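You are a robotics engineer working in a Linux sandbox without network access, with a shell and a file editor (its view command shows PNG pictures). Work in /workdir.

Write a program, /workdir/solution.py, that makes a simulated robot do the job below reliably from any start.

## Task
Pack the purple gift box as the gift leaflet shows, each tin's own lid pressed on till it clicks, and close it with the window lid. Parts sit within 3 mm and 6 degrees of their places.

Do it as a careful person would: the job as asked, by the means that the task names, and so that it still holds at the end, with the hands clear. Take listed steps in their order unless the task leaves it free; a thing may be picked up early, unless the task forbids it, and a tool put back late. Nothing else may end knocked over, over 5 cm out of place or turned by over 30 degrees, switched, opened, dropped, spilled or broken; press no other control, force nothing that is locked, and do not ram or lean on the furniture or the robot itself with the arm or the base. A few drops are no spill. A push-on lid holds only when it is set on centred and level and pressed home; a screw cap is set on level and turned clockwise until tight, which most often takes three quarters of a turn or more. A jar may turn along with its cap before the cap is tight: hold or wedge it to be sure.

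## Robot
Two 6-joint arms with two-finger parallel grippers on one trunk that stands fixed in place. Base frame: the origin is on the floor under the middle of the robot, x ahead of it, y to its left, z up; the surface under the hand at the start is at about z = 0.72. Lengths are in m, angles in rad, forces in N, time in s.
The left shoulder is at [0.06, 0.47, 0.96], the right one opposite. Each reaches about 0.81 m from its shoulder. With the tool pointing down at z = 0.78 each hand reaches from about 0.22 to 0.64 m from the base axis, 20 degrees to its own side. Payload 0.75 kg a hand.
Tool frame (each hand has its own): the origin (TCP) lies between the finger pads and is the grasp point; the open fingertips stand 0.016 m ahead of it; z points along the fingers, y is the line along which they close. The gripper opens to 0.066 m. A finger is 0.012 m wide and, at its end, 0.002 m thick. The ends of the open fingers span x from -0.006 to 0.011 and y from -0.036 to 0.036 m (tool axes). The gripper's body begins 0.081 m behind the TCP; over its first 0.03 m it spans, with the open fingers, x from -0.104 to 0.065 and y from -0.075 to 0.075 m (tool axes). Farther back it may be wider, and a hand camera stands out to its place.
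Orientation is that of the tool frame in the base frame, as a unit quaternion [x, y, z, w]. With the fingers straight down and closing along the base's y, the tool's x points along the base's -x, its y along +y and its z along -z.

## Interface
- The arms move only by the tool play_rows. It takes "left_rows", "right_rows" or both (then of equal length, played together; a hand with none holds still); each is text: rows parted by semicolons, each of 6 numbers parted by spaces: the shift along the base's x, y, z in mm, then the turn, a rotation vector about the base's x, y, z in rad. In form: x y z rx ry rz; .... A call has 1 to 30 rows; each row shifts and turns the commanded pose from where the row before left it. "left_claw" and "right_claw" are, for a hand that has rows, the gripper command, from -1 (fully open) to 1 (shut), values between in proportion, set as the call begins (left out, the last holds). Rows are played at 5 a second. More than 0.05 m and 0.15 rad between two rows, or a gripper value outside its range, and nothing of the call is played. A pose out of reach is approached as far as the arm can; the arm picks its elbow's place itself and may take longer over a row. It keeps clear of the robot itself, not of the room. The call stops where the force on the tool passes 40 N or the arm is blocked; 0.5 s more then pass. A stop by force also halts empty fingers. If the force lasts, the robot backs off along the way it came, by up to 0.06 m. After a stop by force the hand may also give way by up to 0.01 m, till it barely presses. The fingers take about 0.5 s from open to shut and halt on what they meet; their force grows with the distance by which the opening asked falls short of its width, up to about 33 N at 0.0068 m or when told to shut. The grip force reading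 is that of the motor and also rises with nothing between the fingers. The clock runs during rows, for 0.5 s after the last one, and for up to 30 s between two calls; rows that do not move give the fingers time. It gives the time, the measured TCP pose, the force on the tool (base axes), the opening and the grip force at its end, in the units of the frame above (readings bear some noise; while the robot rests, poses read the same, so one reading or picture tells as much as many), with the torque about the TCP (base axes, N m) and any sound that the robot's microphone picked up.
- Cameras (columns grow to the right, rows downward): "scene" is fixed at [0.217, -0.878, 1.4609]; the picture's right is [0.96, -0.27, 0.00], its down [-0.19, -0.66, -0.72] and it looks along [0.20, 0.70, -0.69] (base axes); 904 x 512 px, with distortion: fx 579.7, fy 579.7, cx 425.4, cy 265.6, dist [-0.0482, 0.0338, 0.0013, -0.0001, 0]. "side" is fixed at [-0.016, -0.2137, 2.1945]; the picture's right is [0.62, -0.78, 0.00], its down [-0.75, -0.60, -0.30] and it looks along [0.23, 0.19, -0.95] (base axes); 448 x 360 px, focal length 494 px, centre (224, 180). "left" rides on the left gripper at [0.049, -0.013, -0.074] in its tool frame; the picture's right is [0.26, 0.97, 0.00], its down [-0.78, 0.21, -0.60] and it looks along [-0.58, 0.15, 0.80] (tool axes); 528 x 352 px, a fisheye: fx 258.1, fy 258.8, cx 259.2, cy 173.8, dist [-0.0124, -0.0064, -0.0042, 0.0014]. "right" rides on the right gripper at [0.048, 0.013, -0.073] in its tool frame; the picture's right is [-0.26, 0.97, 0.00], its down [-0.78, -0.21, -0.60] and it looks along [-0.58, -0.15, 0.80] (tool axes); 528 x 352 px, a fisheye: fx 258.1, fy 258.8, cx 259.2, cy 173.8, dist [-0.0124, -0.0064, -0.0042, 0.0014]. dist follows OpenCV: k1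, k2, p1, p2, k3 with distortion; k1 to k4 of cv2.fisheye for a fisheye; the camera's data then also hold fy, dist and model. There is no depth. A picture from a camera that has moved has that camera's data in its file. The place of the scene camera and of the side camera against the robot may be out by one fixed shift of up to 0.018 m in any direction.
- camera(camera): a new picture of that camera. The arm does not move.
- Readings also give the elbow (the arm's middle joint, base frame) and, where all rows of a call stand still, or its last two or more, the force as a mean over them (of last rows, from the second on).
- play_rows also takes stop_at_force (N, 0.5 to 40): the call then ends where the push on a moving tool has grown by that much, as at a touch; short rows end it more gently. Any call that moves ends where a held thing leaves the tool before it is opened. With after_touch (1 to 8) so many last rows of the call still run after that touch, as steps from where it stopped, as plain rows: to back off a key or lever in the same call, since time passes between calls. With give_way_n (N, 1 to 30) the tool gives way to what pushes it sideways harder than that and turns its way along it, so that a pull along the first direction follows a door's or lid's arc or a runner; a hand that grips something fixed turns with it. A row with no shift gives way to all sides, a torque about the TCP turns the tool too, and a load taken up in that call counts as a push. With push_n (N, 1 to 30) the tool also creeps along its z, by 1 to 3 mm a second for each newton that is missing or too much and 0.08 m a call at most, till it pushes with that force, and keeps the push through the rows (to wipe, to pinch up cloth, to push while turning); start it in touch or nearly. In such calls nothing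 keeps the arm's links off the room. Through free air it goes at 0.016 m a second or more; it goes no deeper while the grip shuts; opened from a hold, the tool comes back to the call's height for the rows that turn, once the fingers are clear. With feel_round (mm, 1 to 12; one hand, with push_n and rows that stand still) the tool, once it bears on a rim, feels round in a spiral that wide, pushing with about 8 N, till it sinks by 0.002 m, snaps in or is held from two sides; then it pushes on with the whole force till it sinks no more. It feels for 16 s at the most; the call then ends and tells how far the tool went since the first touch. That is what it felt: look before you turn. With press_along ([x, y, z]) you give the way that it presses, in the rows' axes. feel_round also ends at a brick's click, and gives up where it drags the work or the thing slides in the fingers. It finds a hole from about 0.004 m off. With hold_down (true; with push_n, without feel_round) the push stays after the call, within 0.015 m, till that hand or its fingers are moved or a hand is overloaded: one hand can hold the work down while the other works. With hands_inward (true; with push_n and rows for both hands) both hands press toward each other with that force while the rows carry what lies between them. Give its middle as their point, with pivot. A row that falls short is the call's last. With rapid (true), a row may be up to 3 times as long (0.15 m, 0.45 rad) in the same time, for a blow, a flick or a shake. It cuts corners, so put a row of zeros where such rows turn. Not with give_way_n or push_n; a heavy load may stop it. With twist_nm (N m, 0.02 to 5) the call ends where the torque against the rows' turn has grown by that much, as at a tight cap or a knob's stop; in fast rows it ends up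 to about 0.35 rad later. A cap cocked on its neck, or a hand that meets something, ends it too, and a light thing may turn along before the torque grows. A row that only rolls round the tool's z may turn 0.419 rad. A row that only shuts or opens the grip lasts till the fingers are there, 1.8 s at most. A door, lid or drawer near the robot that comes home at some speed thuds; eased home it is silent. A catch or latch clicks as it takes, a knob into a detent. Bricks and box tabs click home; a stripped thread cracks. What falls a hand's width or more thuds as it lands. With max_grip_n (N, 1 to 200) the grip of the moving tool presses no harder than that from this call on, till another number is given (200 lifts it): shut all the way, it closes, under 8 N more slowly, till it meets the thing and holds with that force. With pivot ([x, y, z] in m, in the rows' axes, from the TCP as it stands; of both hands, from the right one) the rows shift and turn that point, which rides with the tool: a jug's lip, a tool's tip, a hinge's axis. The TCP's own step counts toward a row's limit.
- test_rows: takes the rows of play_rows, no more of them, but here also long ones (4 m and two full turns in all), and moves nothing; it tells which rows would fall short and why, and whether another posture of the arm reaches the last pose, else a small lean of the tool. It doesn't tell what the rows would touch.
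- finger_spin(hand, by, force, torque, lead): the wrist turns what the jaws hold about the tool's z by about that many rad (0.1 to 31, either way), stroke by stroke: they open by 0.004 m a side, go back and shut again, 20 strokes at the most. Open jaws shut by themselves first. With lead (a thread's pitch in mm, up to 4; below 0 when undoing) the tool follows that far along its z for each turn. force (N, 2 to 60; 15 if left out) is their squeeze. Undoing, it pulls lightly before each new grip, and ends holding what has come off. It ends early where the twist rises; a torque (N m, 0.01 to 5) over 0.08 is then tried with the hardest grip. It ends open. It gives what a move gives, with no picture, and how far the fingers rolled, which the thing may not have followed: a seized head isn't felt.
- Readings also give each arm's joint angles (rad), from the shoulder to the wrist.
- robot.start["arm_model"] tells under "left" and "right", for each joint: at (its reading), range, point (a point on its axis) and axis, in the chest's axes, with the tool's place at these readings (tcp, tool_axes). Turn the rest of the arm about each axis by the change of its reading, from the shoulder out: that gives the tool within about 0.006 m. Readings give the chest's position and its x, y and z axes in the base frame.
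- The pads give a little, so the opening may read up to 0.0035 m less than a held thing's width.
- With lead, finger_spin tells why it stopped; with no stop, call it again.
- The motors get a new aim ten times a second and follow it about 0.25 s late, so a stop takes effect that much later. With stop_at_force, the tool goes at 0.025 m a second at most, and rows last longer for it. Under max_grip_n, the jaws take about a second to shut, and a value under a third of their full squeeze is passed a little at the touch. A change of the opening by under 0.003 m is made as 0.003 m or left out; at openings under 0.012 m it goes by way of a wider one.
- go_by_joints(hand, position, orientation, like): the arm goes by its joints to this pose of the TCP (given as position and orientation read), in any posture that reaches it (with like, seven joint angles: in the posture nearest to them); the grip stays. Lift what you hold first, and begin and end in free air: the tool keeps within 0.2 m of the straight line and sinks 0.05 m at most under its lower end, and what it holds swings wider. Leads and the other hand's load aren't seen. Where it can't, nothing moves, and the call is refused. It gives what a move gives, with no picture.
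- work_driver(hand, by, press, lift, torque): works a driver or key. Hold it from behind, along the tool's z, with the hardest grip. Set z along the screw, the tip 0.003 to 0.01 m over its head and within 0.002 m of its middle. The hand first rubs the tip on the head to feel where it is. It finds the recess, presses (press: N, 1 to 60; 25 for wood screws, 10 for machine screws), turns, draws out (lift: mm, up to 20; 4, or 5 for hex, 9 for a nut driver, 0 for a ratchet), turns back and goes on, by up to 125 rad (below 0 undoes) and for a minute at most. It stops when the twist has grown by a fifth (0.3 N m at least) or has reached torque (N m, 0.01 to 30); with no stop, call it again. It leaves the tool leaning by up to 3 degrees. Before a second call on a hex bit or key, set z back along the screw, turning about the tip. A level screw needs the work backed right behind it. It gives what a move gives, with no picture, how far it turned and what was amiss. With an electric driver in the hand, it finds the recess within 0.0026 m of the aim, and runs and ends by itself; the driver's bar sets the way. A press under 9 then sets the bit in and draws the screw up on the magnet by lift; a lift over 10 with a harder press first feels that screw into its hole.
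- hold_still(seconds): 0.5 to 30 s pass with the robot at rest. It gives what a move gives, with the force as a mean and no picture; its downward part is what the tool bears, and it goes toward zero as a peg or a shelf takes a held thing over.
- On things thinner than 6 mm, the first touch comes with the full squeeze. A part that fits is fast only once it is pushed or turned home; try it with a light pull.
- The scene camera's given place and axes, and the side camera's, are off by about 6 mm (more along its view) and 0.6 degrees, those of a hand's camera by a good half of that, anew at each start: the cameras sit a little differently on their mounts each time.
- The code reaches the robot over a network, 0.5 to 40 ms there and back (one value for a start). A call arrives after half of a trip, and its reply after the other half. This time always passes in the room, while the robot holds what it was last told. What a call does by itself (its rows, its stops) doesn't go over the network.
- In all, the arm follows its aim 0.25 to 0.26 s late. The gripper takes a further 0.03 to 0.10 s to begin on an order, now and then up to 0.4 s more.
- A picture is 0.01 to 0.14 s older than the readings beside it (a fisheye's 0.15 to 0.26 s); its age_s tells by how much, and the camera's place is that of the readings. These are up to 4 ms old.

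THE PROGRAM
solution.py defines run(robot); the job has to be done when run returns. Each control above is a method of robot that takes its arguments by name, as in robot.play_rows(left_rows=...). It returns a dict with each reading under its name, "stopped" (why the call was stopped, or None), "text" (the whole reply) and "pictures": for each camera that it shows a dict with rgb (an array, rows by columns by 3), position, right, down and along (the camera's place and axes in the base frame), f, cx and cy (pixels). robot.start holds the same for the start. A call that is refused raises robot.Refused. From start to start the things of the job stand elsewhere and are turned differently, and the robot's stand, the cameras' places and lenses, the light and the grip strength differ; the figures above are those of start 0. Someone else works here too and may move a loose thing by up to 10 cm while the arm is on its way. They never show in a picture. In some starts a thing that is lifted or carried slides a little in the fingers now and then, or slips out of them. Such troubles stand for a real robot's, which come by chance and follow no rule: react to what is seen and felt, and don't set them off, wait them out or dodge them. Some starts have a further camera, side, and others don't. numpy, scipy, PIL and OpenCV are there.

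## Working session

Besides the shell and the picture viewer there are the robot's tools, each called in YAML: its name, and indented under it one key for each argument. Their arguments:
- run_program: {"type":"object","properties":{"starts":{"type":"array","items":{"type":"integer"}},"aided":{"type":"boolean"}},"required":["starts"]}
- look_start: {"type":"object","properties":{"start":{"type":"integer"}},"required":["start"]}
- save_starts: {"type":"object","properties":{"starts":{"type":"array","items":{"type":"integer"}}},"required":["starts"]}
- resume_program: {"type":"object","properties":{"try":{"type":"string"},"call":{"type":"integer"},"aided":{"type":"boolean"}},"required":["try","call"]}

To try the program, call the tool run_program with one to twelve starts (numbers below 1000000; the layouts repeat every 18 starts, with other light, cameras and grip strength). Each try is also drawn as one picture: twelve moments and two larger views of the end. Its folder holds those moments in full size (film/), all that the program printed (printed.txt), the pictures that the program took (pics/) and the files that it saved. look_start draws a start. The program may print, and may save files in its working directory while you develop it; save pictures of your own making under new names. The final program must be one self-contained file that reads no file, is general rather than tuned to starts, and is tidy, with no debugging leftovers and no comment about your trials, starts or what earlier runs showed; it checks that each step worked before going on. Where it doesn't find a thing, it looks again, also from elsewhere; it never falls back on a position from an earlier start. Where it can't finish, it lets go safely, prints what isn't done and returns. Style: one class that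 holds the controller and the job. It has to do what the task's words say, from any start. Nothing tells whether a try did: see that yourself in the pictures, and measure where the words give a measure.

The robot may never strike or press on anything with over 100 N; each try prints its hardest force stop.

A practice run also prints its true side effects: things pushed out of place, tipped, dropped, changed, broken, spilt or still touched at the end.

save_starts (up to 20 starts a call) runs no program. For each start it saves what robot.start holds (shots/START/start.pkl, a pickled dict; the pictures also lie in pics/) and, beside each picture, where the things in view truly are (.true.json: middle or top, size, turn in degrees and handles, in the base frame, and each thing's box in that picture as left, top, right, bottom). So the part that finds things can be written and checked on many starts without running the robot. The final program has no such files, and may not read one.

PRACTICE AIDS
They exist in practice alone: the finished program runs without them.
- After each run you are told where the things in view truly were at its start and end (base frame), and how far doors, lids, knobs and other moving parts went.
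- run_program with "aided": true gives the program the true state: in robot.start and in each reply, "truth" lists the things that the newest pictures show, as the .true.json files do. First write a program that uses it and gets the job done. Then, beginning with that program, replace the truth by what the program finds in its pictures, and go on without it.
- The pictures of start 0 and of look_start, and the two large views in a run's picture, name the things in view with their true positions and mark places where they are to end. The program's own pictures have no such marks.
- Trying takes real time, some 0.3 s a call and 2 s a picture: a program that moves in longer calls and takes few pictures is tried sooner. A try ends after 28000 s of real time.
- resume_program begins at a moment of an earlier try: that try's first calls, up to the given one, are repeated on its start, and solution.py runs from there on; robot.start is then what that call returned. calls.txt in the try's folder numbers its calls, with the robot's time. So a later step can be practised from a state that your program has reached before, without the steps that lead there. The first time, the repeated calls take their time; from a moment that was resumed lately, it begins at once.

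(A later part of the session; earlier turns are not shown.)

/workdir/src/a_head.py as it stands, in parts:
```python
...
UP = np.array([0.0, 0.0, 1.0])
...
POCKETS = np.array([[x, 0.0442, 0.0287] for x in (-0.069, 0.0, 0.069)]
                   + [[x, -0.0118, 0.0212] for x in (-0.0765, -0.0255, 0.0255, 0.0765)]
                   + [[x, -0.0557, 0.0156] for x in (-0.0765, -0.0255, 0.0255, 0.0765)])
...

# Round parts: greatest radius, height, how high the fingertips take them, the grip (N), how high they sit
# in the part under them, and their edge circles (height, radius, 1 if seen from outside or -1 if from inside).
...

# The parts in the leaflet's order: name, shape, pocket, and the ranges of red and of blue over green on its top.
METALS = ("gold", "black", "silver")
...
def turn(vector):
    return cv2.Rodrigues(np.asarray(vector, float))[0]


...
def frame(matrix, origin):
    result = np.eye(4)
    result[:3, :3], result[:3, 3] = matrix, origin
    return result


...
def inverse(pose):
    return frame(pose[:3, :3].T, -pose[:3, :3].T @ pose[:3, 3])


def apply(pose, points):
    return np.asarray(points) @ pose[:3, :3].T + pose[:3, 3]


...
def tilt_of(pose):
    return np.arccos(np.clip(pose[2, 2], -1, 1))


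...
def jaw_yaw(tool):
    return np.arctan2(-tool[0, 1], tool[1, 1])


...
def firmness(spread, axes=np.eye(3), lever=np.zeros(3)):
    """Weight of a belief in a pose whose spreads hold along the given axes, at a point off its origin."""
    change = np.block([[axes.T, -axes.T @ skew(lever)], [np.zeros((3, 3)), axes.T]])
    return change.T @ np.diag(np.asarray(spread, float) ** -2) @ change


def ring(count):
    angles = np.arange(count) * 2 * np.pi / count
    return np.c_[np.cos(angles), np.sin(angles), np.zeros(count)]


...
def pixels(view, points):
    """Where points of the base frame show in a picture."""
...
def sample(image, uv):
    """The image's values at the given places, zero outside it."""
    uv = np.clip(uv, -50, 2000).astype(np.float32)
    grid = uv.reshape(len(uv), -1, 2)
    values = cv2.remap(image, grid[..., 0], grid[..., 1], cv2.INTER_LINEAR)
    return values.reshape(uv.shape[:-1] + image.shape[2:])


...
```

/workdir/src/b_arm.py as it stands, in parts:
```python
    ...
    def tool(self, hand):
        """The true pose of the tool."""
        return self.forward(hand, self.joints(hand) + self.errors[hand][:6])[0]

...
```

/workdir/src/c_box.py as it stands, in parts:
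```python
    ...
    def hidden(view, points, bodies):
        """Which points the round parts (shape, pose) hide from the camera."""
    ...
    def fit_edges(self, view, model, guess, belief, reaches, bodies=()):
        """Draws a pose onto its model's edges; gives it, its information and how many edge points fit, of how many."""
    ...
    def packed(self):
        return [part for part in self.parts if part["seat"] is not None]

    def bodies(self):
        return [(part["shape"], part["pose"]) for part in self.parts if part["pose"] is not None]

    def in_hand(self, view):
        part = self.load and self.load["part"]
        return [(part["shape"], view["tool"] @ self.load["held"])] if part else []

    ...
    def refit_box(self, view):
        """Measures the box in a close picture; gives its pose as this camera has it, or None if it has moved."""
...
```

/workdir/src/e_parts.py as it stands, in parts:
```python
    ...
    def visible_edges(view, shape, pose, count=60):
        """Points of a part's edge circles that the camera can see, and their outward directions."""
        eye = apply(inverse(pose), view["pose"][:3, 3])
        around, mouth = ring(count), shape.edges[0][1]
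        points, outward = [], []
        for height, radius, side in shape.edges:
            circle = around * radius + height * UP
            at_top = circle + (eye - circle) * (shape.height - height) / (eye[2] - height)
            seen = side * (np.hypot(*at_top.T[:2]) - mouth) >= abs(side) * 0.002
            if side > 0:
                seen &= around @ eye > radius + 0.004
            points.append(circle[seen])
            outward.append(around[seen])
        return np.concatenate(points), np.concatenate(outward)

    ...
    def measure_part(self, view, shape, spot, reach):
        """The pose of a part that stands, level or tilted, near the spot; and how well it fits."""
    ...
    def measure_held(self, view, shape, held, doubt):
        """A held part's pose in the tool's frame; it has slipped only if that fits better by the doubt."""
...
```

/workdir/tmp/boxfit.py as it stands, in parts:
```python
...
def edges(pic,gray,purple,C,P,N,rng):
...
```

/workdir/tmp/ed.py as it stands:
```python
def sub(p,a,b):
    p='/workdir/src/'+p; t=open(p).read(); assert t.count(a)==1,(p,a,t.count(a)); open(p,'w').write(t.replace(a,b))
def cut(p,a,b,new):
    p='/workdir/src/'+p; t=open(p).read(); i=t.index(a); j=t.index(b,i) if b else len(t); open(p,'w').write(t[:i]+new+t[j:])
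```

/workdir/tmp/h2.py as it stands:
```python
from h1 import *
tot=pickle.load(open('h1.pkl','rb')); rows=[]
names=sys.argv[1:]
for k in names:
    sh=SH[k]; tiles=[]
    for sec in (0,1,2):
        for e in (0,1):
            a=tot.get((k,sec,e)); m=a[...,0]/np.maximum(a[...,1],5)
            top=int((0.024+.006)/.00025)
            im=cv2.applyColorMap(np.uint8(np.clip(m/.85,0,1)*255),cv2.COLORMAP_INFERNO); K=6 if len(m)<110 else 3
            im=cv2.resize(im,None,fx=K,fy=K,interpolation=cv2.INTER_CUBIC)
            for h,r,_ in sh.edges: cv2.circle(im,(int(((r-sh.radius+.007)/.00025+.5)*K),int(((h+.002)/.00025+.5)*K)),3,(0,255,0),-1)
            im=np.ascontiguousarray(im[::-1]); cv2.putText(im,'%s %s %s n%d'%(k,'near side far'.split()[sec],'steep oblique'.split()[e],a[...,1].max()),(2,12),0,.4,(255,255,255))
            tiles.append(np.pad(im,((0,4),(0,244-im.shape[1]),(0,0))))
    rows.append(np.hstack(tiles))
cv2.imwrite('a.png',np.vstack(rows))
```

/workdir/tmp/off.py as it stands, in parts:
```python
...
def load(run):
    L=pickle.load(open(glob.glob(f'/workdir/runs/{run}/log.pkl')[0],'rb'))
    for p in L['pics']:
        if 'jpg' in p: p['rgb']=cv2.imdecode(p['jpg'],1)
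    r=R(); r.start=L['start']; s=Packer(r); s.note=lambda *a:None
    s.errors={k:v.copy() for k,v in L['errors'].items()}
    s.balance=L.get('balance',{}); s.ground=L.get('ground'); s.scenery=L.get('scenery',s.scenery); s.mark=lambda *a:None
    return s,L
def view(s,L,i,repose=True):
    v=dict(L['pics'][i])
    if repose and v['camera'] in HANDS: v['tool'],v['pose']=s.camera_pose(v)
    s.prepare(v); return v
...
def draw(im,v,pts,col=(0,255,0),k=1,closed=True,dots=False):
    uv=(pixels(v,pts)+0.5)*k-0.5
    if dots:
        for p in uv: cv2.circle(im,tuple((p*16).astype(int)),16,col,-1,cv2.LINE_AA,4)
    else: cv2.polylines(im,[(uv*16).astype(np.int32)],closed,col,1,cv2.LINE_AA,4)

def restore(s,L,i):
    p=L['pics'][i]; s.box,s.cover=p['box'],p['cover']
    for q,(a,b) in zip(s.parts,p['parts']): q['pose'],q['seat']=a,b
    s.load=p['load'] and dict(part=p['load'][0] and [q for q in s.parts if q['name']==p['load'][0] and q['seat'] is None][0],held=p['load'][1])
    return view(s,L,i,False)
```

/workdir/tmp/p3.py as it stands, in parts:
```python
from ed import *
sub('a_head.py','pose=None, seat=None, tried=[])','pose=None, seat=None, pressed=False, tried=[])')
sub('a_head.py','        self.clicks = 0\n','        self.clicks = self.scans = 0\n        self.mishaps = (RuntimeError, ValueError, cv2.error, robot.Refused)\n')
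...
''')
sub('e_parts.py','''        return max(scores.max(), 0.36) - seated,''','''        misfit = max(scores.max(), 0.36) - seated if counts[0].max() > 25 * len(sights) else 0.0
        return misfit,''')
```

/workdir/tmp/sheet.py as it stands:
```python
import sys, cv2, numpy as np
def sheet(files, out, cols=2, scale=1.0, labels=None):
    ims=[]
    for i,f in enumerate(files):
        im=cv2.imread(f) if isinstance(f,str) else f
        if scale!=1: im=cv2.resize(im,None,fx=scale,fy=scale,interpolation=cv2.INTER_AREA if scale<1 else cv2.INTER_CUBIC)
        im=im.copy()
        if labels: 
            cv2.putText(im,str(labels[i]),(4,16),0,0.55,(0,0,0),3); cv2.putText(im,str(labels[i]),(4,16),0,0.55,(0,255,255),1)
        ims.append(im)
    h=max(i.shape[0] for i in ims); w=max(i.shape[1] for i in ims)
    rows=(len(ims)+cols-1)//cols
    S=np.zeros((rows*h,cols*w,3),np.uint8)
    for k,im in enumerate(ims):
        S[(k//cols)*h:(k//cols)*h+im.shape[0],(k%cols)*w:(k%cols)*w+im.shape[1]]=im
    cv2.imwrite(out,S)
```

View /workdir/tmp/a.png

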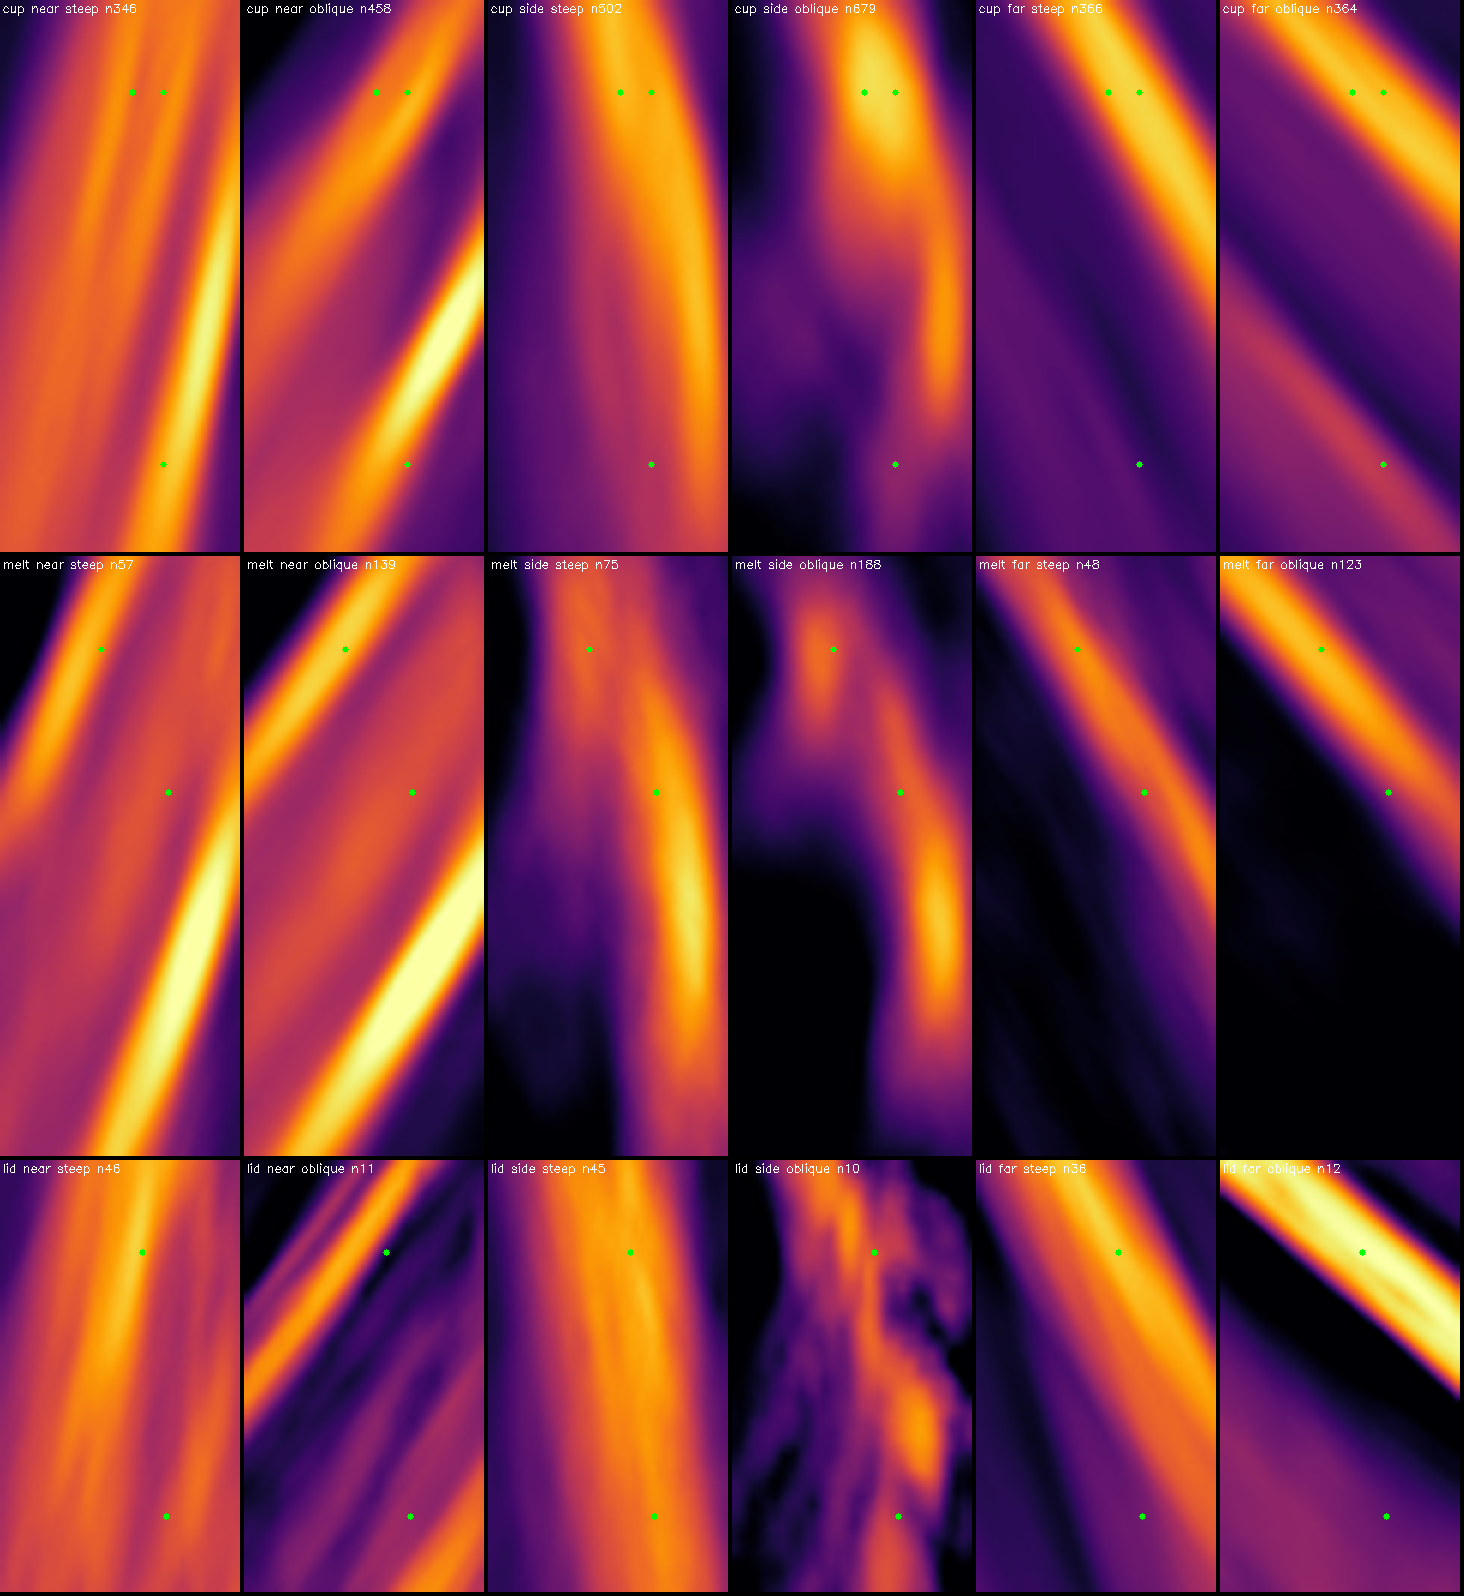

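```bash
cd /workdir/tmp; cat > h3.py <<'E'
from off import *
from multiprocessing import Pool
def one(run):
    s,L=load(run); acc={}
    for i,p in enumerate(L['pics']):
        if not p['tag'].startswith(('check_seat','check_load<hover')) or p['box'] is None: continue
        v=restore(s,L,i); bodies=s.bodies()+s.in_hand(v)
        pose,info,fit,seen=s.fit_edges(v,s.box_edges,s.box,firmness([.005,.005,.003,.01,.01,.02]),(7,5,3,2,2),bodies)
        if fit<90 or fit<.6*seen: continue
        eye=apply(inverse(pose),v['pose'][:3,3]); G=v['layers'][...,0]
        for k,(x,y,r) in enumerate(POCKETS):
            if any(q['pocket']==k for q in s.packed()): continue
            c=np.array([x,y,0]); az=np.arctan2(*(eye-c)[1::-1]); el=np.arctan2(np.linalg.norm((eye-c)[:2]),eye[2])
            for phi in np.arange(24)*np.pi/12:
                d=np.array([np.cos(az+phi),np.sin(az+phi),0]); P=apply(pose,c+(r+np.arange(-.008,.004,.00025))[:,None]*d)
                uv=pixels(v,P)
                if not sample(v['free'],uv[None]).all() or s.hidden(v,P,bodies).any(): continue
                g=sample(G,uv[None])[0]; sec=0 if np.cos(phi)>.6 else 2 if np.cos(phi)<-.6 else 1
                acc.setdefault((r,sec,int(el>.6)),[]).append(g/g[-8:].mean())
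    return acc
if __name__=='__main__':
    tot={}
    for acc in Pool(2).map(one,['019_start19','019_start22','020_start34','020_start40','020_start43']):
        for k,a in acc.items(): tot[k]=tot.get(k,[])+a
    print(np.arange(-8,4,1.))
    for k in sorted(tot): m=np.median(tot[k],0); print(k,len(tot[k]),(m[::4]*100).round().astype(int),'steepest %.2f'%(np.diff(m).argmax()*.25-7.875))
E
python3 h3.py; python3 h2.py refill tube tin
```

```text
[-8. -7. -6. -5. -4. -3. -2. -1.  0.  1.  2.  3.]
(np.float64(0.0156), 0, 0) 940 [ 37  37  36  35  34  33  31  33  62  94 100 100] steepest -0.12
(np.float64(0.0156), 0, 1) 1040 [ 37  37  37  36  36  36  36  42  72  97 100 100] steepest -0.12
(np.float64(0.0156), 1, 0) 1285 [ 37  37  35  34  32  30  29  32  61  91 100 100] steepest -0.12
(np.float64(0.0156), 1, 1) 1550 [ 35  34  33  32  32  31  31  35  64  92 100 100] steepest -0.12
(np.float64(0.0156), 2, 0) 939 [ 34  33  31  29  26  26  27  31  56  82  97 101] steepest -0.12
(np.float64(0.0156), 2, 1) 1095 [ 32  30  28  26  26  26  27  36  60  83  96 101] steepest -0.12
(np.float64(0.0212), 0, 0) 145 [ 32  32  31  30  29  27  25  27  62  94 100 100] steepest -0.38
(np.float64(0.0212), 0, 1) 143 [ 30  30  30  29  28  27  25  27  60  96 100 100] steepest -0.12
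(np.float64(0.0212), 1, 0) 275 [ 34  33  32  30  28  27  29  35  66  91 100 100] steepest -0.12
(np.float64(0.0212), 1, 1) 131 [ 31  30  29  28  27  26  26  28  54  88  99 100] steepest 0.12
(np.float64(0.0212), 2, 0) 258 [ 28  27  24  22  22  26  31  35  60  82  97 101] steepest -0.12
(np.float64(0.0212), 2, 1) 40 [ 27  27  27  26  25  25  25  33  60  84  96 101] steepest -0.38
(np.float64(0.0287), 0, 0) 214 [ 38  38  37  37  36  35  34  33  64  96 100 100] steepest -0.12
(np.float64(0.0287), 0, 1) 1511 [ 37  37  37  37  37  37  37  46  75  97 100 100] steepest -0.12
(np.float64(0.0287), 1, 0) 439 [ 38  37  36  34  32  31  31  33  60  89 100 100] steepest 0.12
(np.float64(0.0287), 1, 1) 2066 [ 34  34  33  32  32  31  32  40  67  91 100 100] steepest -0.12
(np.float64(0.0287), 2, 0) 313 [ 34  33  31  29  29  31  32  35  61  88  98 101] steepest 0.12
(np.float64(0.0287), 2, 1) 1499 [ 33  32  32  31  32  33  37  48  68  87  97 101] steepest -0.12
```

View /workdir/tmp/a.png

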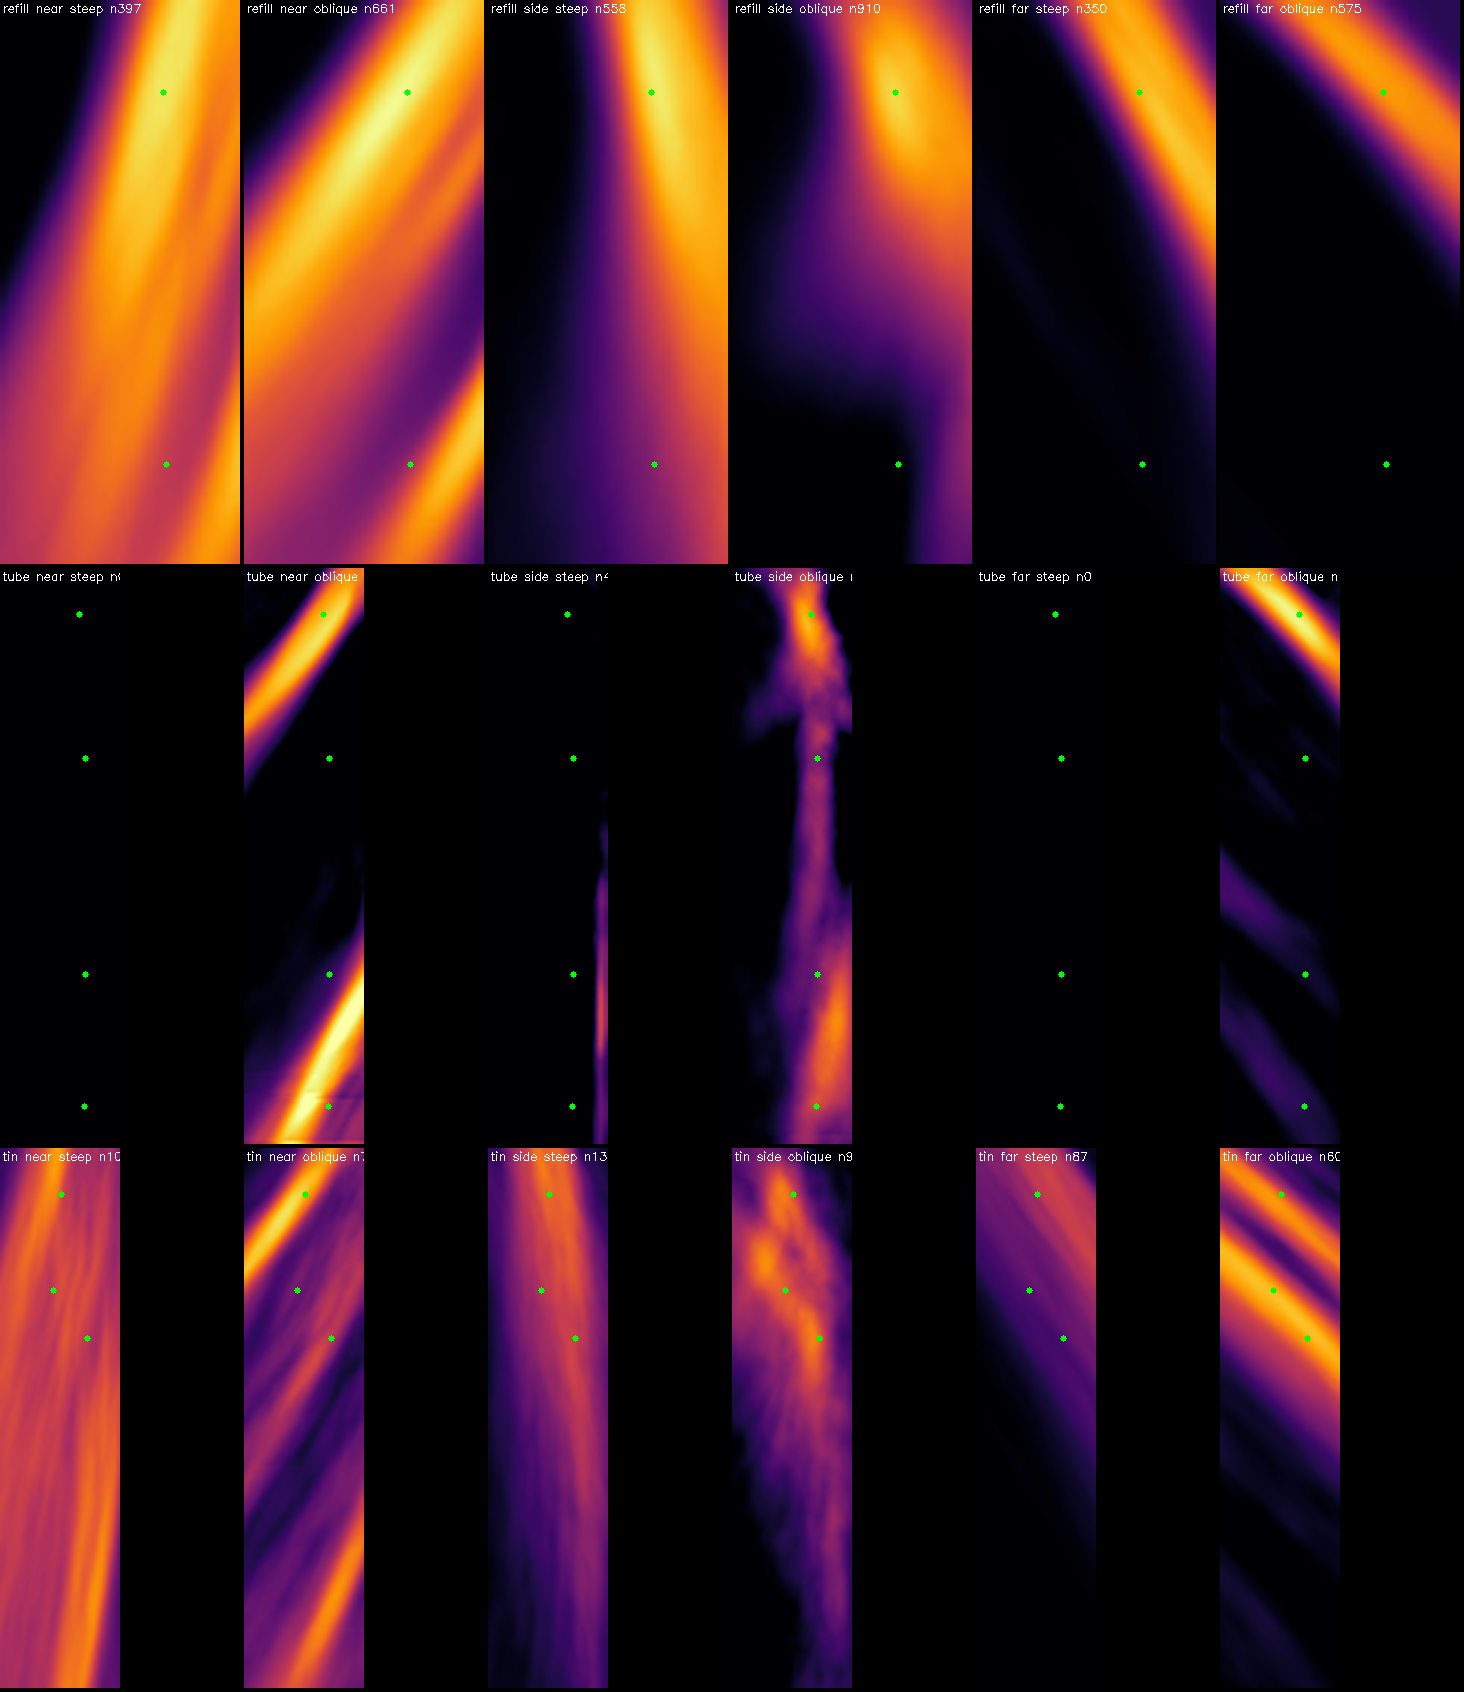

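```bash
cd /workdir/tmp; python3 - <<'E'
from ed import *
cut('a_head.py','# Round parts:','# The parts in the leaflet','''# Round parts: greatest radius, height, how high the fingertips take them, the grip (N), how high they sit in the part
# under them, how much narrower their top shows on the near side, and their edge circles (height, radius, and 1 if
# seen from outside or -1 if from inside).
Shape = namedtuple("Shape", "radius height tips grip rise inset edges")
CUP = Shape(0.0205, 0.017, 0.0075, 14, 0, 0, [(0.017, 0.0202, 0), (0.017, 0.0189, 0), (0.0015, 0.0202, 1)])
REFILL = Shape(0.018, 0.0175, 0.009, 14, 0.0015, 0, [(0.0175, 0.0177, 0), (0.002, 0.0178, 1)])
MELT = Shape(0.015, 0.019, 0.007, 14, 0, 0, [(0.019, 0.0121, 0), (0.013, 0.0149, 1)])
TUBE = Shape(0.015, 0.042, 0.017, 16, 0, 0, [(0.042, 0.0145, 0), (0.03, 0.015, 1), (0.012, 0.015, 1), (0.001, 0.0149, 1)])
TIN = Shape(0.028, 0.039, 0.019, 25, 0, 0, [(0.039, 0.026, 0), (0.031, 0.0253, -1), (0.027, 0.0282, 1)])
LID = Shape(0.0285, 0.012, 0.004, 20, 0.028, 0, [(0.012, 0.0273, 0), (0.001, 0.0283, 1)])

''')
sub('e_parts.py','''            circle = around * radius + height * UP
''','''            inset = 0 if side else shape.inset * np.clip(1.5 * around @ eye / np.hypot(*eye[:2]) + 0.5, 0, 1)[:, None]
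            circle = around * (radius - inset) + height * UP
''')
E
cat > k1.py <<'E'
"""bench: approach -> take -> hover chain, error against truth relative to the box"""
from off import *
import os
np.set_printoptions(precision=1)
KEY={'red':'cup','refill':'refill','blue':'match'}
RUNS=['019_start19','019_start22','020_start34','020_start40','020_start43','020_start29','018_start18','018_start25']
def build():
    C=[]
    for run in RUNS:
        s,L=load(run); P=L['pics']; ch=None
        for i,p in enumerate(P):
            if p['tag'] in('approach<pack','take<pack'): ch=[i]
            elif p['tag']=='check_load<take' and ch: ch.append(i)
            elif p['tag']=='check_load<hover' and ch and len(ch)>=2:
                ch.append(i)
                if i+1<len(P) and P[i+1]['tag']=='check_load<insert':
                    name=p['load'][0]; key=KEY.get(name.split()[0],name.split()[0])
                    v=restore(s,L,i); s.load['held']=inverse(p['tool'])@p['marks'][-1][1]; box=s.refit_box(v)
                    mid=p['marks'][-1][1][:3,3]
                    T=[t for t in p['truth'] if key in t['name']]; B=[t for t in p['truth'] if 'purple' in t['name']]
                    true=None
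                    if T and B and box is not None and 'lid' not in name:
                        t=min(T,key=lambda t:np.linalg.norm(np.array(t['centre'][:2])-mid[:2]))
                        true=np.r_[t['centre'][:2],t['foot_top_z'][0]]-np.r_[B[0]['centre'][:2],.731]+box[:3,3]
                    views=[{k:x for k,x in view(s,L,j,False).items() if k in('f','fy','cx','cy','dist','model','pose','tool','smooth','edges','free','marks','opening','box')} for j in ch]
                    for w in views:
                        w['smooth']=w['smooth'].astype(np.float16); w['edges']=w['edges'].astype(np.float16)
                    C.append(dict(run=run,ids=ch,name=name,views=views,true=true,ground=s.ground.astype(np.float16) if 0 else None)); ch=None
            elif p['tag'].startswith('check_load'): ch=None
    pickle.dump(C,open('/tmp/k1.pkl','wb'))
if not os.path.exists('/tmp/k1.pkl'): build()
C=pickle.load(open('/tmp/k1.pkl','rb'))
S={run:load(run)[0] for run in RUNS}
def chain(c,shape):
    s=S[c['run']]; V=[dict(w,smooth=w['smooth'].astype(np.float32),edges=w['edges'].astype(np.float32)) for w in c['views']]
    s.box=V[0]['box']; pose,sc=s.measure_part(V[0],shape,V[0]['marks'][0][1][:3,3],0.008); scs=[sc]
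    held=inverse(V[1]['tool'])@pose
    held=frame(turn(np.cross(held[:3,2],held[:3,2]*[1,0,1]))@held[:3,:3],held[:3,3]*[1,0,1])
    for k,w in enumerate(V[1:]):
        held,sc=s.measure_held(w,shape,held,.12 if k==0 else .08); scs.append(sc)
    return V,held,scs
def bench(word,shape):
    R=[]
    for c in C:
        if not c['name'].endswith(word): continue
        V,held,scs=chain(c,shape); tool=V[-1]['tool']; est=tool@held
        e=np.zeros(3) if c['true'] is None else turn([0,0,-jaw_yaw(tool)])@(c['true']-np.r_[apply(est,shape.height/2*UP)[:2],est[2,3]])*1000
        if c['true'] is not None or word=='lid': R.append([np.arcsin(-tool[2,0]),*e,1000*tilt_of(est),100*scs[0],100*scs[-1]])
    R=np.array(R); hi=R[:,0]>.22
    print(word,len(R),'mean',R[:,1:].mean(0),'sd',R[:,1:4].std(0),'lean hi',R[hi,1:4].mean(0),R[hi,1].std().round(1),'lo',R[~hi,1:4].mean(0),shape.inset,shape.edges)
if __name__=='__main__':
    for w,sh in (('cup',CUP),('refill',REFILL),('melt',MELT),('tube',TUBE),('tin',TIN),('lid',LID)): bench(w,sh)
E
time python3 k1.py; cat > k2.py <<'E'
from k1 import *
for e in ([(.019,.0116,0),(.013,.0149,1)],[(.019,.0116,0)],[(.019,.0116,0),(.0005,.0149,1)],[(.019,.0116,0),(.013,.0147,1),(.001,.0149,1)],[(.0185,.0116,0),(.001,.0149,1)]): bench('melt',MELT._replace(edges=e))
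for e in ([(.017,.0202,0),(.017,.0189,0)],[(.017,.0202,0),(.017,.0189,0),(.0005,.0202,1)],[(.017,.0205,0),(.017,.019,0),(.0005,.0203,1)],[(.017,.0205,0),(.017,.019,0),(.0,.0203,1)],[(.017,.0205,0),(.017,.019,0),(.0015,.0203,1)]): bench('cup',CUP._replace(edges=e))
bench('tin',TIN._replace(inset=.0007))
for i in(.0006,.0012,.0018): bench('lid',LID._replace(inset=i))
E
python3 k2.py
```

```text
cup 34 mean [ 0.8  0.1 -1.2 13.  70.6 65.8] sd [0.8 0.9 1. ] lean hi [ 1.2  0.1 -1.2] 0.8 lo [ 0.5  0.1 -1.2] 0 [(0.017, 0.0202, 0), (0.017, 0.0189, 0), (0.0015, 0.0202, 1)]
refill 29 mean [-0.4  0.2  0.1 11.9 71.7 62.6] sd [1.2 0.9 1. ] lean hi [-0.2  0.5  0.6] 1.5 lo [-0.6 -0.  -0.2] 0 [(0.0175, 0.0177, 0), (0.002, 0.0178, 1)]
melt 20 mean [-1.8  0.6  0.3  8.  59.5 44.9] sd [0.9 0.9 1. ] lean hi [-1.9  0.7  0.4] 0.8 lo [-1.8  0.4  0.2] 0 [(0.019, 0.0121, 0), (0.013, 0.0149, 1)]
tube 6 mean [-0.2  0.1 -0.2 12.1 63.1 54.7] sd [0.8 0.8 0.9] lean hi [nan nan nan] nan lo [-0.2  0.1 -0.2] 0 [(0.042, 0.0145, 0), (0.03, 0.015, 1), (0.012, 0.015, 1), (0.001, 0.0149, 1)]
tin 18 mean [-0.7  0.1  0.2  7.8 69.4 69.2] sd [0.9 0.6 1.2] lean hi [-1.5 -0.  -0.3] 0.6 lo [-0.4  0.1  0.4] 0 [(0.039, 0.026, 0), (0.031, 0.0253, -1), (0.027, 0.0282, 1)]
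lid 19 mean [ 0.   0.   0.  14.1 69.5 67.1] sd [0. 0. 0.] lean hi [0. 0. 0.] 0.0 lo [0. 0. 0.] 0 [(0.012, 0.0273, 0), (0.001, 0.0283, 1)]
melt 20 mean [-0.2  0.3 -1.6 12.5 58.9 46.2] sd [1.  0.9 1.1] lean hi [ 0.1  0.5 -1.2] 0.8 lo [-0.5  0.1 -1.9] 0 [(0.019, 0.0116, 0), (0.013, 0.0149, 1)]
melt 20 mean [-0.3  0.3 -1.5 13.4 63.4 59.4] sd [1.  0.8 1. ] lean hi [ 0.1  0.5 -1.2] 0.8 lo [-0.6  0.2 -1.8] 0 [(0.019, 0.0116, 0)]
melt 20 mean [-1.5  0.4 -0.6 26.  57.7 55.6] sd [1.  0.9 1.1] lean hi [-1.8  0.6  0. ] 1.2 lo [-1.4  0.2 -1.1] 0 [(0.019, 0.0116, 0), (0.0005, 0.0149, 1)]
melt 20 mean [-1.1  0.4 -0.9 23.3 55.5 47.2] sd [0.9 0.9 1.1] lean hi [-1.1  0.6 -0.4] 0.9 lo [-1.2  0.2 -1.3] 0 [(0.019, 0.0116, 0), (0.013, 0.0147, 1), (0.001, 0.0149, 1)]
melt 20 mean [-0.8  0.3 -1.5 19.6 57.9 57.7] sd [0.9 0.9 1. ] lean hi [-0.6  0.5 -1.3] 0.9 lo [-1.1  0.2 -1.8] 0 [(0.0185, 0.0116, 0), (0.001, 0.0149, 1)]
cup 34 mean [ 0.3  0.1 -0.9 15.9 73.1 66.6] sd [1.  0.9 1.1] lean hi [ 0.6  0.1 -0.9] 0.9 lo [ 0.2  0.1 -0.9] 0 [(0.017, 0.0202, 0), (0.017, 0.0189, 0)]
cup 34 mean [ 0.1  0.1 -0.7 18.1 70.5 66.1] sd [0.8 0.9 0.9] lean hi [-0.1  0.1 -0.4] 0.9 lo [ 0.2  0.1 -0.9] 0 [(0.017, 0.0202, 0), (0.017, 0.0189, 0), (0.0005, 0.0202, 1)]
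cup 34 mean [-0.1  0.1 -0.6 14.9 71.  66.2] sd [0.7 1.  0.7] lean hi [-0.3  0.1 -0.3] 0.8 lo [-0.   0.1 -0.8] 0 [(0.017, 0.0205, 0), (0.017, 0.019, 0), (0.0005, 0.0203, 1)]
cup 34 mean [-0.5  0.1 -0.4 20.  70.9 66.1] sd [0.8 1.  0.7] lean hi [-0.8  0.1  0. ] 0.9 lo [-0.2  0.1 -0.6] 0 [(0.017, 0.0205, 0), (0.017, 0.019, 0), (0.0, 0.0203, 1)]
cup 34 mean [ 0.7  0.1 -1.2 12.5 71.  66. ] sd [0.7 0.9 0.7] lean hi [ 1.   0.1 -1.1] 0.8 lo [ 0.4  0.1 -1.3] 0 [(0.017, 0.0205, 0), (0.017, 0.019, 0), (0.0015, 0.0203, 1)]
tin 18 mean [-0.6 -0.   0.3 24.1 69.6 71.2] sd [1.  0.6 0.9] lean hi [-1.7  0.1  0. ] 1.2 lo [-0.3 -0.   0.3] 0.0007 [(0.039, 0.026, 0), (0.031, 0.0253, -1), (0.027, 0.0282, 1)]
lid 19 mean [ 0.   0.   0.  15.8 71.7 66.7] sd [0. 0. 0.] lean hi [0. 0. 0.] 0.0 lo [0. 0. 0.] 0.0006 [(0.012, 0.0273, 0), (0.001, 0.0283, 1)]
lid 19 mean [ 0.   0.   0.  16.6 70.6 66.2] sd [0. 0. 0.] lean hi [0. 0. 0.] 0.0 lo [0. 0. 0.] 0.0012 [(0.012, 0.0273, 0), (0.001, 0.0283, 1)]
lid 19 mean [ 0.   0.   0.  43.4 67.4 64.4] sd [0. 0. 0.] lean hi [0. 0. 0.] 0.0 lo [0. 0. 0.] 0.0018 [(0.012, 0.0273, 0), (0.001, 0.0283, 1)]/workdir/tmp/k1.py:50: RuntimeWarning: Mean of empty slice.
  print(word,len(R),'mean',R[:,1:].mean(0),'sd',R[:,1:4].std(0),'lean hi',R[hi,1:4].mean(0),R[hi,1].std().round(1),'lo',R[~hi,1:4].mean(0),shape.inset,shape.edges)
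numpy/_core/_methods.py:136: RuntimeWarning: invalid value encountered in divide
  ret = um.true_divide(
numpy/_core/_methods.py:222: RuntimeWarning: Degrees of freedom <= 0 for slice
  ret = _var(a, axis=axis, dtype=dtype, out=out, ddof=ddof,
numpy/_core/_methods.py:180: RuntimeWarning: invalid value encountered in divide
  arrmean = um.true_divide(arrmean, div, out=arrmean,
numpy/_core/_methods.py:214: RuntimeWarning: invalid value encountered in scalar divide
  ret = ret.dtype.type(ret / rcount)

real	0m32.007s
user	0m28.751s
sys	0m3.436s
```

```bash
cd /workdir/tmp; cat > k3.py <<'E'
from k1 import *
ims=[];lab=[]
sh=MELT._replace(edges=[(.019,.0118,0),(.0005,.0149,1)])
for c in [c for c in C if c['name'].endswith('melt')][::3][:8]:
    V,held,scs=chain(c,sh._replace(edges=sh.edges[:1])); w=V[-1]; P=w['tool']@held
    K=3; im=cv2.resize(np.uint8(np.clip(w['smooth'][...,::-1],0,255)),None,fx=K,fy=K,interpolation=cv2.INTER_CUBIC)
    for h,r,_ in sh.edges: draw(im,w,apply(P,ring(20)*r+h*UP),k=K,dots=True)
    ims.append(cv2.getRectSubPix(im,(330,330),tuple(map(float,pixels(w,apply(P,.008*UP))*K)))); lab.append('%s %.2f'%(c['run'][-2:],np.arcsin(-w['tool'][2,0])))
sheet(ims,'a.png',4,labels=lab)
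for run in RUNS[:3]:
    L=load(run)[1]; print([(t['name'][:6],t['foot_top_z'],t.get('size')) for t in L['pics'][2]['truth'] if 'melt' in t['name']])
print({t['name']:(t['foot_top_z'],t.get('size')) for t in L['pics'][2]['truth']})
E
python3 k3.py
```

```text
[('pink w', [0.726, 0.745], [0.03, 0.03, 0.019]), ('green ', [0.726, 0.745], [0.03, 0.03, 0.019]), ('orange', [0.718, 0.749], [0.03, 0.03, 0.019])]
[('pink w', [0.726, 0.745], [0.03, 0.03, 0.019]), ('green ', [0.726, 0.745], [0.03, 0.03, 0.019]), ('orange', [0.72, 0.739], [0.03, 0.03, 0.019])]
[('pink w', [0.726, 0.745], [0.03, 0.03, 0.019]), ('green ', [0.726, 0.745], [0.03, 0.03, 0.019]), ('orange', [0.726, 0.745], [0.03, 0.03, 0.019])]
{'purple gift box': ([0.72, 0.74], [0.226, 0.176, 0.02]), 'gold gift candle': ([0.726, 0.765], [0.056, 0.056, 0.039]), 'black gift candle': ([0.726, 0.765], [0.056, 0.056, 0.039]), 'silver gift candle': ([0.726, 0.765], [0.056, 0.056, 0.039]), 'red tea light cup': ([0.726, 0.743], [0.041, 0.041, 0.017]), 'tea light refill': ([0.726, 0.754], [0.036, 0.036, 0.028]), 'pink wax melt': ([0.726, 0.745], [0.03, 0.03, 0.019]), 'green wax melt': ([0.726, 0.745], [0.03, 0.03, 0.019]), 'orange wax melt': ([0.726, 0.745], [0.03, 0.03, 0.019]), 'blue match tube': ([0.726, 0.768], [0.03, 0.03, 0.042])}
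```

View /workdir/tmp/a.png

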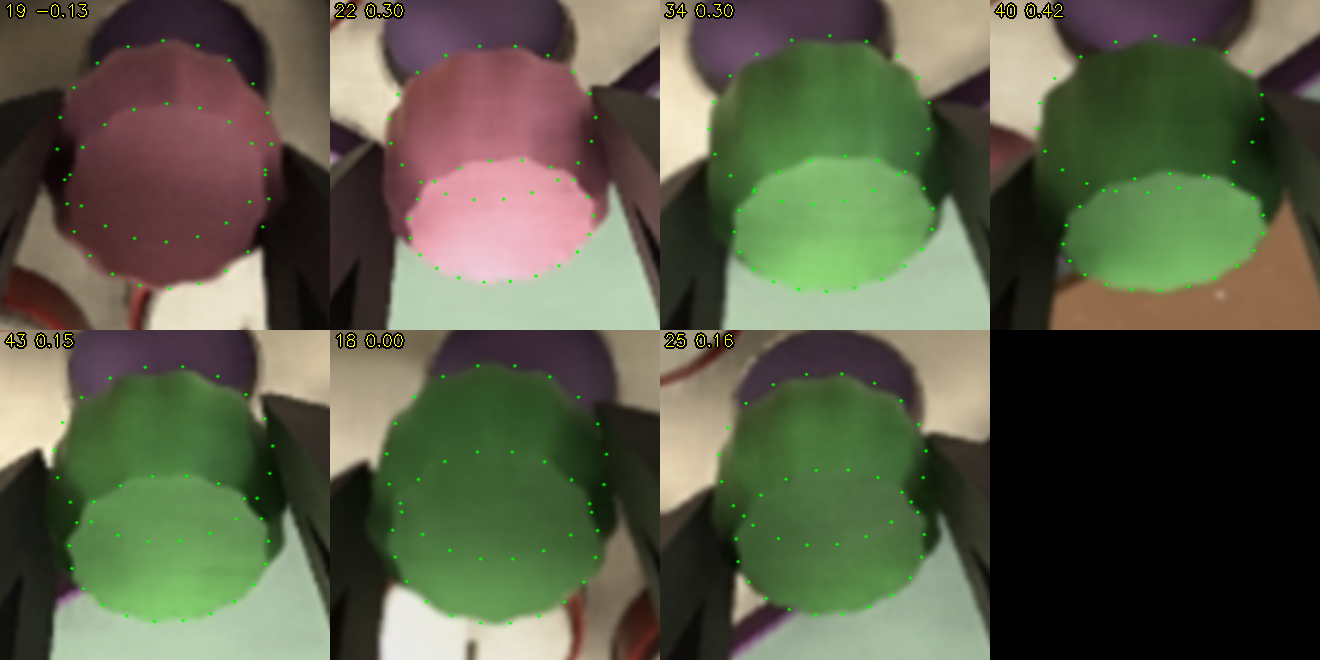

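```bash
cd /workdir/tmp; cat > k2.py <<'E'
from k1 import *
import warnings; warnings.simplefilter('ignore')
for t in (.0117,.0119):
  for b in (.0135,.014,.0144): bench('melt',MELT._replace(edges=[(.019,t,0),(0.0,b,1)]))
for e in ([(.039,.0258,0),(.031,.0253,-1),(.027,.0282,1)],[(.039,.0258,0),(.031,.0253,-1)],[(.039,.026,0),(.031,.0253,-1),(.028,.028,1)],[(.039,.026,0),(.032,.0253,-1),(.028,.028,1)],[(.039,.026,0),(.031,.0253,-1),(.028,.028,1),(.001,.027,1)]):
  for i in (0,.0005): bench('tin',TIN._replace(edges=e,inset=i))
for e in ([(.0175,.0177,0),(.001,.0178,1)],[(.0175,.0177,0),(.0025,.0178,1)],[(.0175,.0177,0)],[(.0175,.0179,0),(.0005,.0175,1)],[(.017,.0177,0),(.0005,.0175,1)]): bench('refill',REFILL._replace(edges=e))
E
python3 k2.py
```

```text
melt 20 mean [ 0.   0.3 -1.7 10.4 57.6 57. ] sd [0.9 0.9 1.1] lean hi [ 0.2  0.5 -1.2] 0.9 lo [-0.1  0.2 -2.1] 0 [(0.019, 0.0117, 0), (0.0, 0.0135, 1)]
melt 20 mean [-0.7  0.4 -1.2 13.6 58.7 57.9] sd [0.9 0.9 1.1] lean hi [-0.7  0.6 -0.6] 0.9 lo [-0.6  0.2 -1.7] 0 [(0.019, 0.0117, 0), (0.0, 0.014, 1)]
melt 20 mean [-1.2  0.4 -0.7 17.6 58.7 57.3] sd [0.8 0.9 1.1] lean hi [-1.4  0.6 -0.2] 0.9 lo [-1.1  0.2 -1.2] 0 [(0.019, 0.0117, 0), (0.0, 0.0144, 1)]
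melt 20 mean [-0.4  0.4 -1.2 13.2 58.2 56. ] sd [1.  0.9 1.1] lean hi [-0.1  0.6 -0.9] 0.9 lo [-0.5  0.2 -1.4] 0 [(0.019, 0.0119, 0), (0.0, 0.0135, 1)]
melt 20 mean [-1.   0.4 -0.7 10.5 59.3 57.9] sd [0.8 0.9 1.1] lean hi [-1.1  0.7 -0.3] 0.9 lo [-0.9  0.3 -1. ] 0 [(0.019, 0.0119, 0), (0.0, 0.014, 1)]
melt 20 mean [-1.6  0.5 -0.2 12.5 59.3 58. ] sd [0.8 0.9 1.1] lean hi [-1.8  0.7  0.2] 0.8 lo [-1.4  0.3 -0.5] 0 [(0.019, 0.0119, 0), (0.0, 0.0144, 1)]
tin 18 mean [-0.4  0.   0.  12.9 69.3 70.6] sd [0.9 0.7 0.9] lean hi [-1.2  0.1 -0.4] 1.1 lo [-0.2  0.   0.1] 0 [(0.039, 0.0258, 0), (0.031, 0.0253, -1), (0.027, 0.0282, 1)]
tin 18 mean [-0.7 -0.   0.2 21.3 69.3 72.1] sd [1.2 0.7 1. ] lean hi [-2.4 -0.1  0.4] 0.7 lo [-0.2  0.   0.1] 0.0005 [(0.039, 0.0258, 0), (0.031, 0.0253, -1), (0.027, 0.0282, 1)]
tin 18 mean [-1.   0.   0.3 17.5 71.9 74.7] sd [1.2 0.7 1. ] lean hi [-2.2 -0.2  0.3] 1.3 lo [-0.6  0.1  0.4] 0 [(0.039, 0.0258, 0), (0.031, 0.0253, -1)]
tin 18 mean [-0.7 -0.1  0.2 19.9 71.3 74.1] sd [1.2 0.7 1.1] lean hi [-2.2 -0.4  0.6] 1.6 lo [-0.3  0.   0.1] 0.0005 [(0.039, 0.0258, 0), (0.031, 0.0253, -1)]
tin 18 mean [-1.3  0.1  0.8 19.2 67.9 65.3] sd [1.7 0.7 1.5] lean hi [-2.9 -0.1  0.9] 2.2 lo [-0.9  0.2  0.8] 0 [(0.039, 0.026, 0), (0.031, 0.0253, -1), (0.028, 0.028, 1)]
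tin 18 mean [-0.4 -0.1  0.1 15.9 68.1 68.2] sd [1.2 0.7 1.2] lean hi [-1.5 -0.4  0. ] 1.4 lo [-0.1 -0.   0.2] 0.0005 [(0.039, 0.026, 0), (0.031, 0.0253, -1), (0.028, 0.028, 1)]
tin 18 mean [-0.  -0.   0.1 19.3 68.5 67.4] sd [1.  0.7 0.9] lean hi [-1.1 -0.1  0.2] 0.7 lo [ 0.3 -0.   0. ] 0 [(0.039, 0.026, 0), (0.032, 0.0253, -1), (0.028, 0.028, 1)]
tin 18 mean [ 0.2 -0.1  0.  14.4 69.5 71.3] sd [0.9 0.6 1. ] lean hi [-1.  -0.2  0.1] 0.8 lo [ 0.5 -0.  -0. ] 0.0005 [(0.039, 0.026, 0), (0.032, 0.0253, -1), (0.028, 0.028, 1)]
tin 18 mean [-0.2 -0.1 -0.  22.6 65.9 65.9] sd [1.8 0.7 1.5] lean hi [-2.3 -0.1  1.1] 2.0 lo [ 0.4 -0.1 -0.4] 0 [(0.039, 0.026, 0), (0.031, 0.0253, -1), (0.028, 0.028, 1), (0.001, 0.027, 1)]
tin 18 mean [ 0.4 -0.2 -0.2 21.2 66.2 68.2] sd [1.  0.7 1.3] lean hi [-0.3 -0.4  0.3] 1.0 lo [ 0.6 -0.1 -0.3] 0.0005 [(0.039, 0.026, 0), (0.031, 0.0253, -1), (0.028, 0.028, 1), (0.001, 0.027, 1)]
refill 29 mean [-1.1  0.2  0.6 21.9 70.7 60.4] sd [1.  1.2 0.9] lean hi [-1.   0.7  1.1] 1.1 lo [-1.1 -0.1  0.3] 0 [(0.0175, 0.0177, 0), (0.001, 0.0178, 1)]
refill 29 mean [-0.   0.2 -0.2 10.2 72.  62.8] sd [1.3 0.9 1. ] lean hi [0.5 0.5 0.1] 1.7 lo [-0.3 -0.  -0.5] 0 [(0.0175, 0.0177, 0), (0.0025, 0.0178, 1)]
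refill 29 mean [ 0.1  0.2 -0.4 13.  82.5 60.2] sd [1.3 1.  0.9] lean hi [ 0.7  0.6 -0.1] 1.6 lo [-0.4 -0.1 -0.5] 0 [(0.0175, 0.0177, 0)]
refill 29 mean [-1.1  0.2  0.8 15.9 70.9 62.3] sd [1.1 1.1 1. ] lean hi [-1.2  0.6  1.3] 1.2 lo [-1.1 -0.1  0.5] 0 [(0.0175, 0.0179, 0), (0.0005, 0.0175, 1)]
refill 29 mean [-0.6  0.2 -0.3 14.9 71.5 62.4] sd [1. 1. 1.] lean hi [-0.5  0.6  0.2] 1.1 lo [-0.6 -0.  -0.7] 0 [(0.017, 0.0177, 0), (0.0005, 0.0175, 1)]
```

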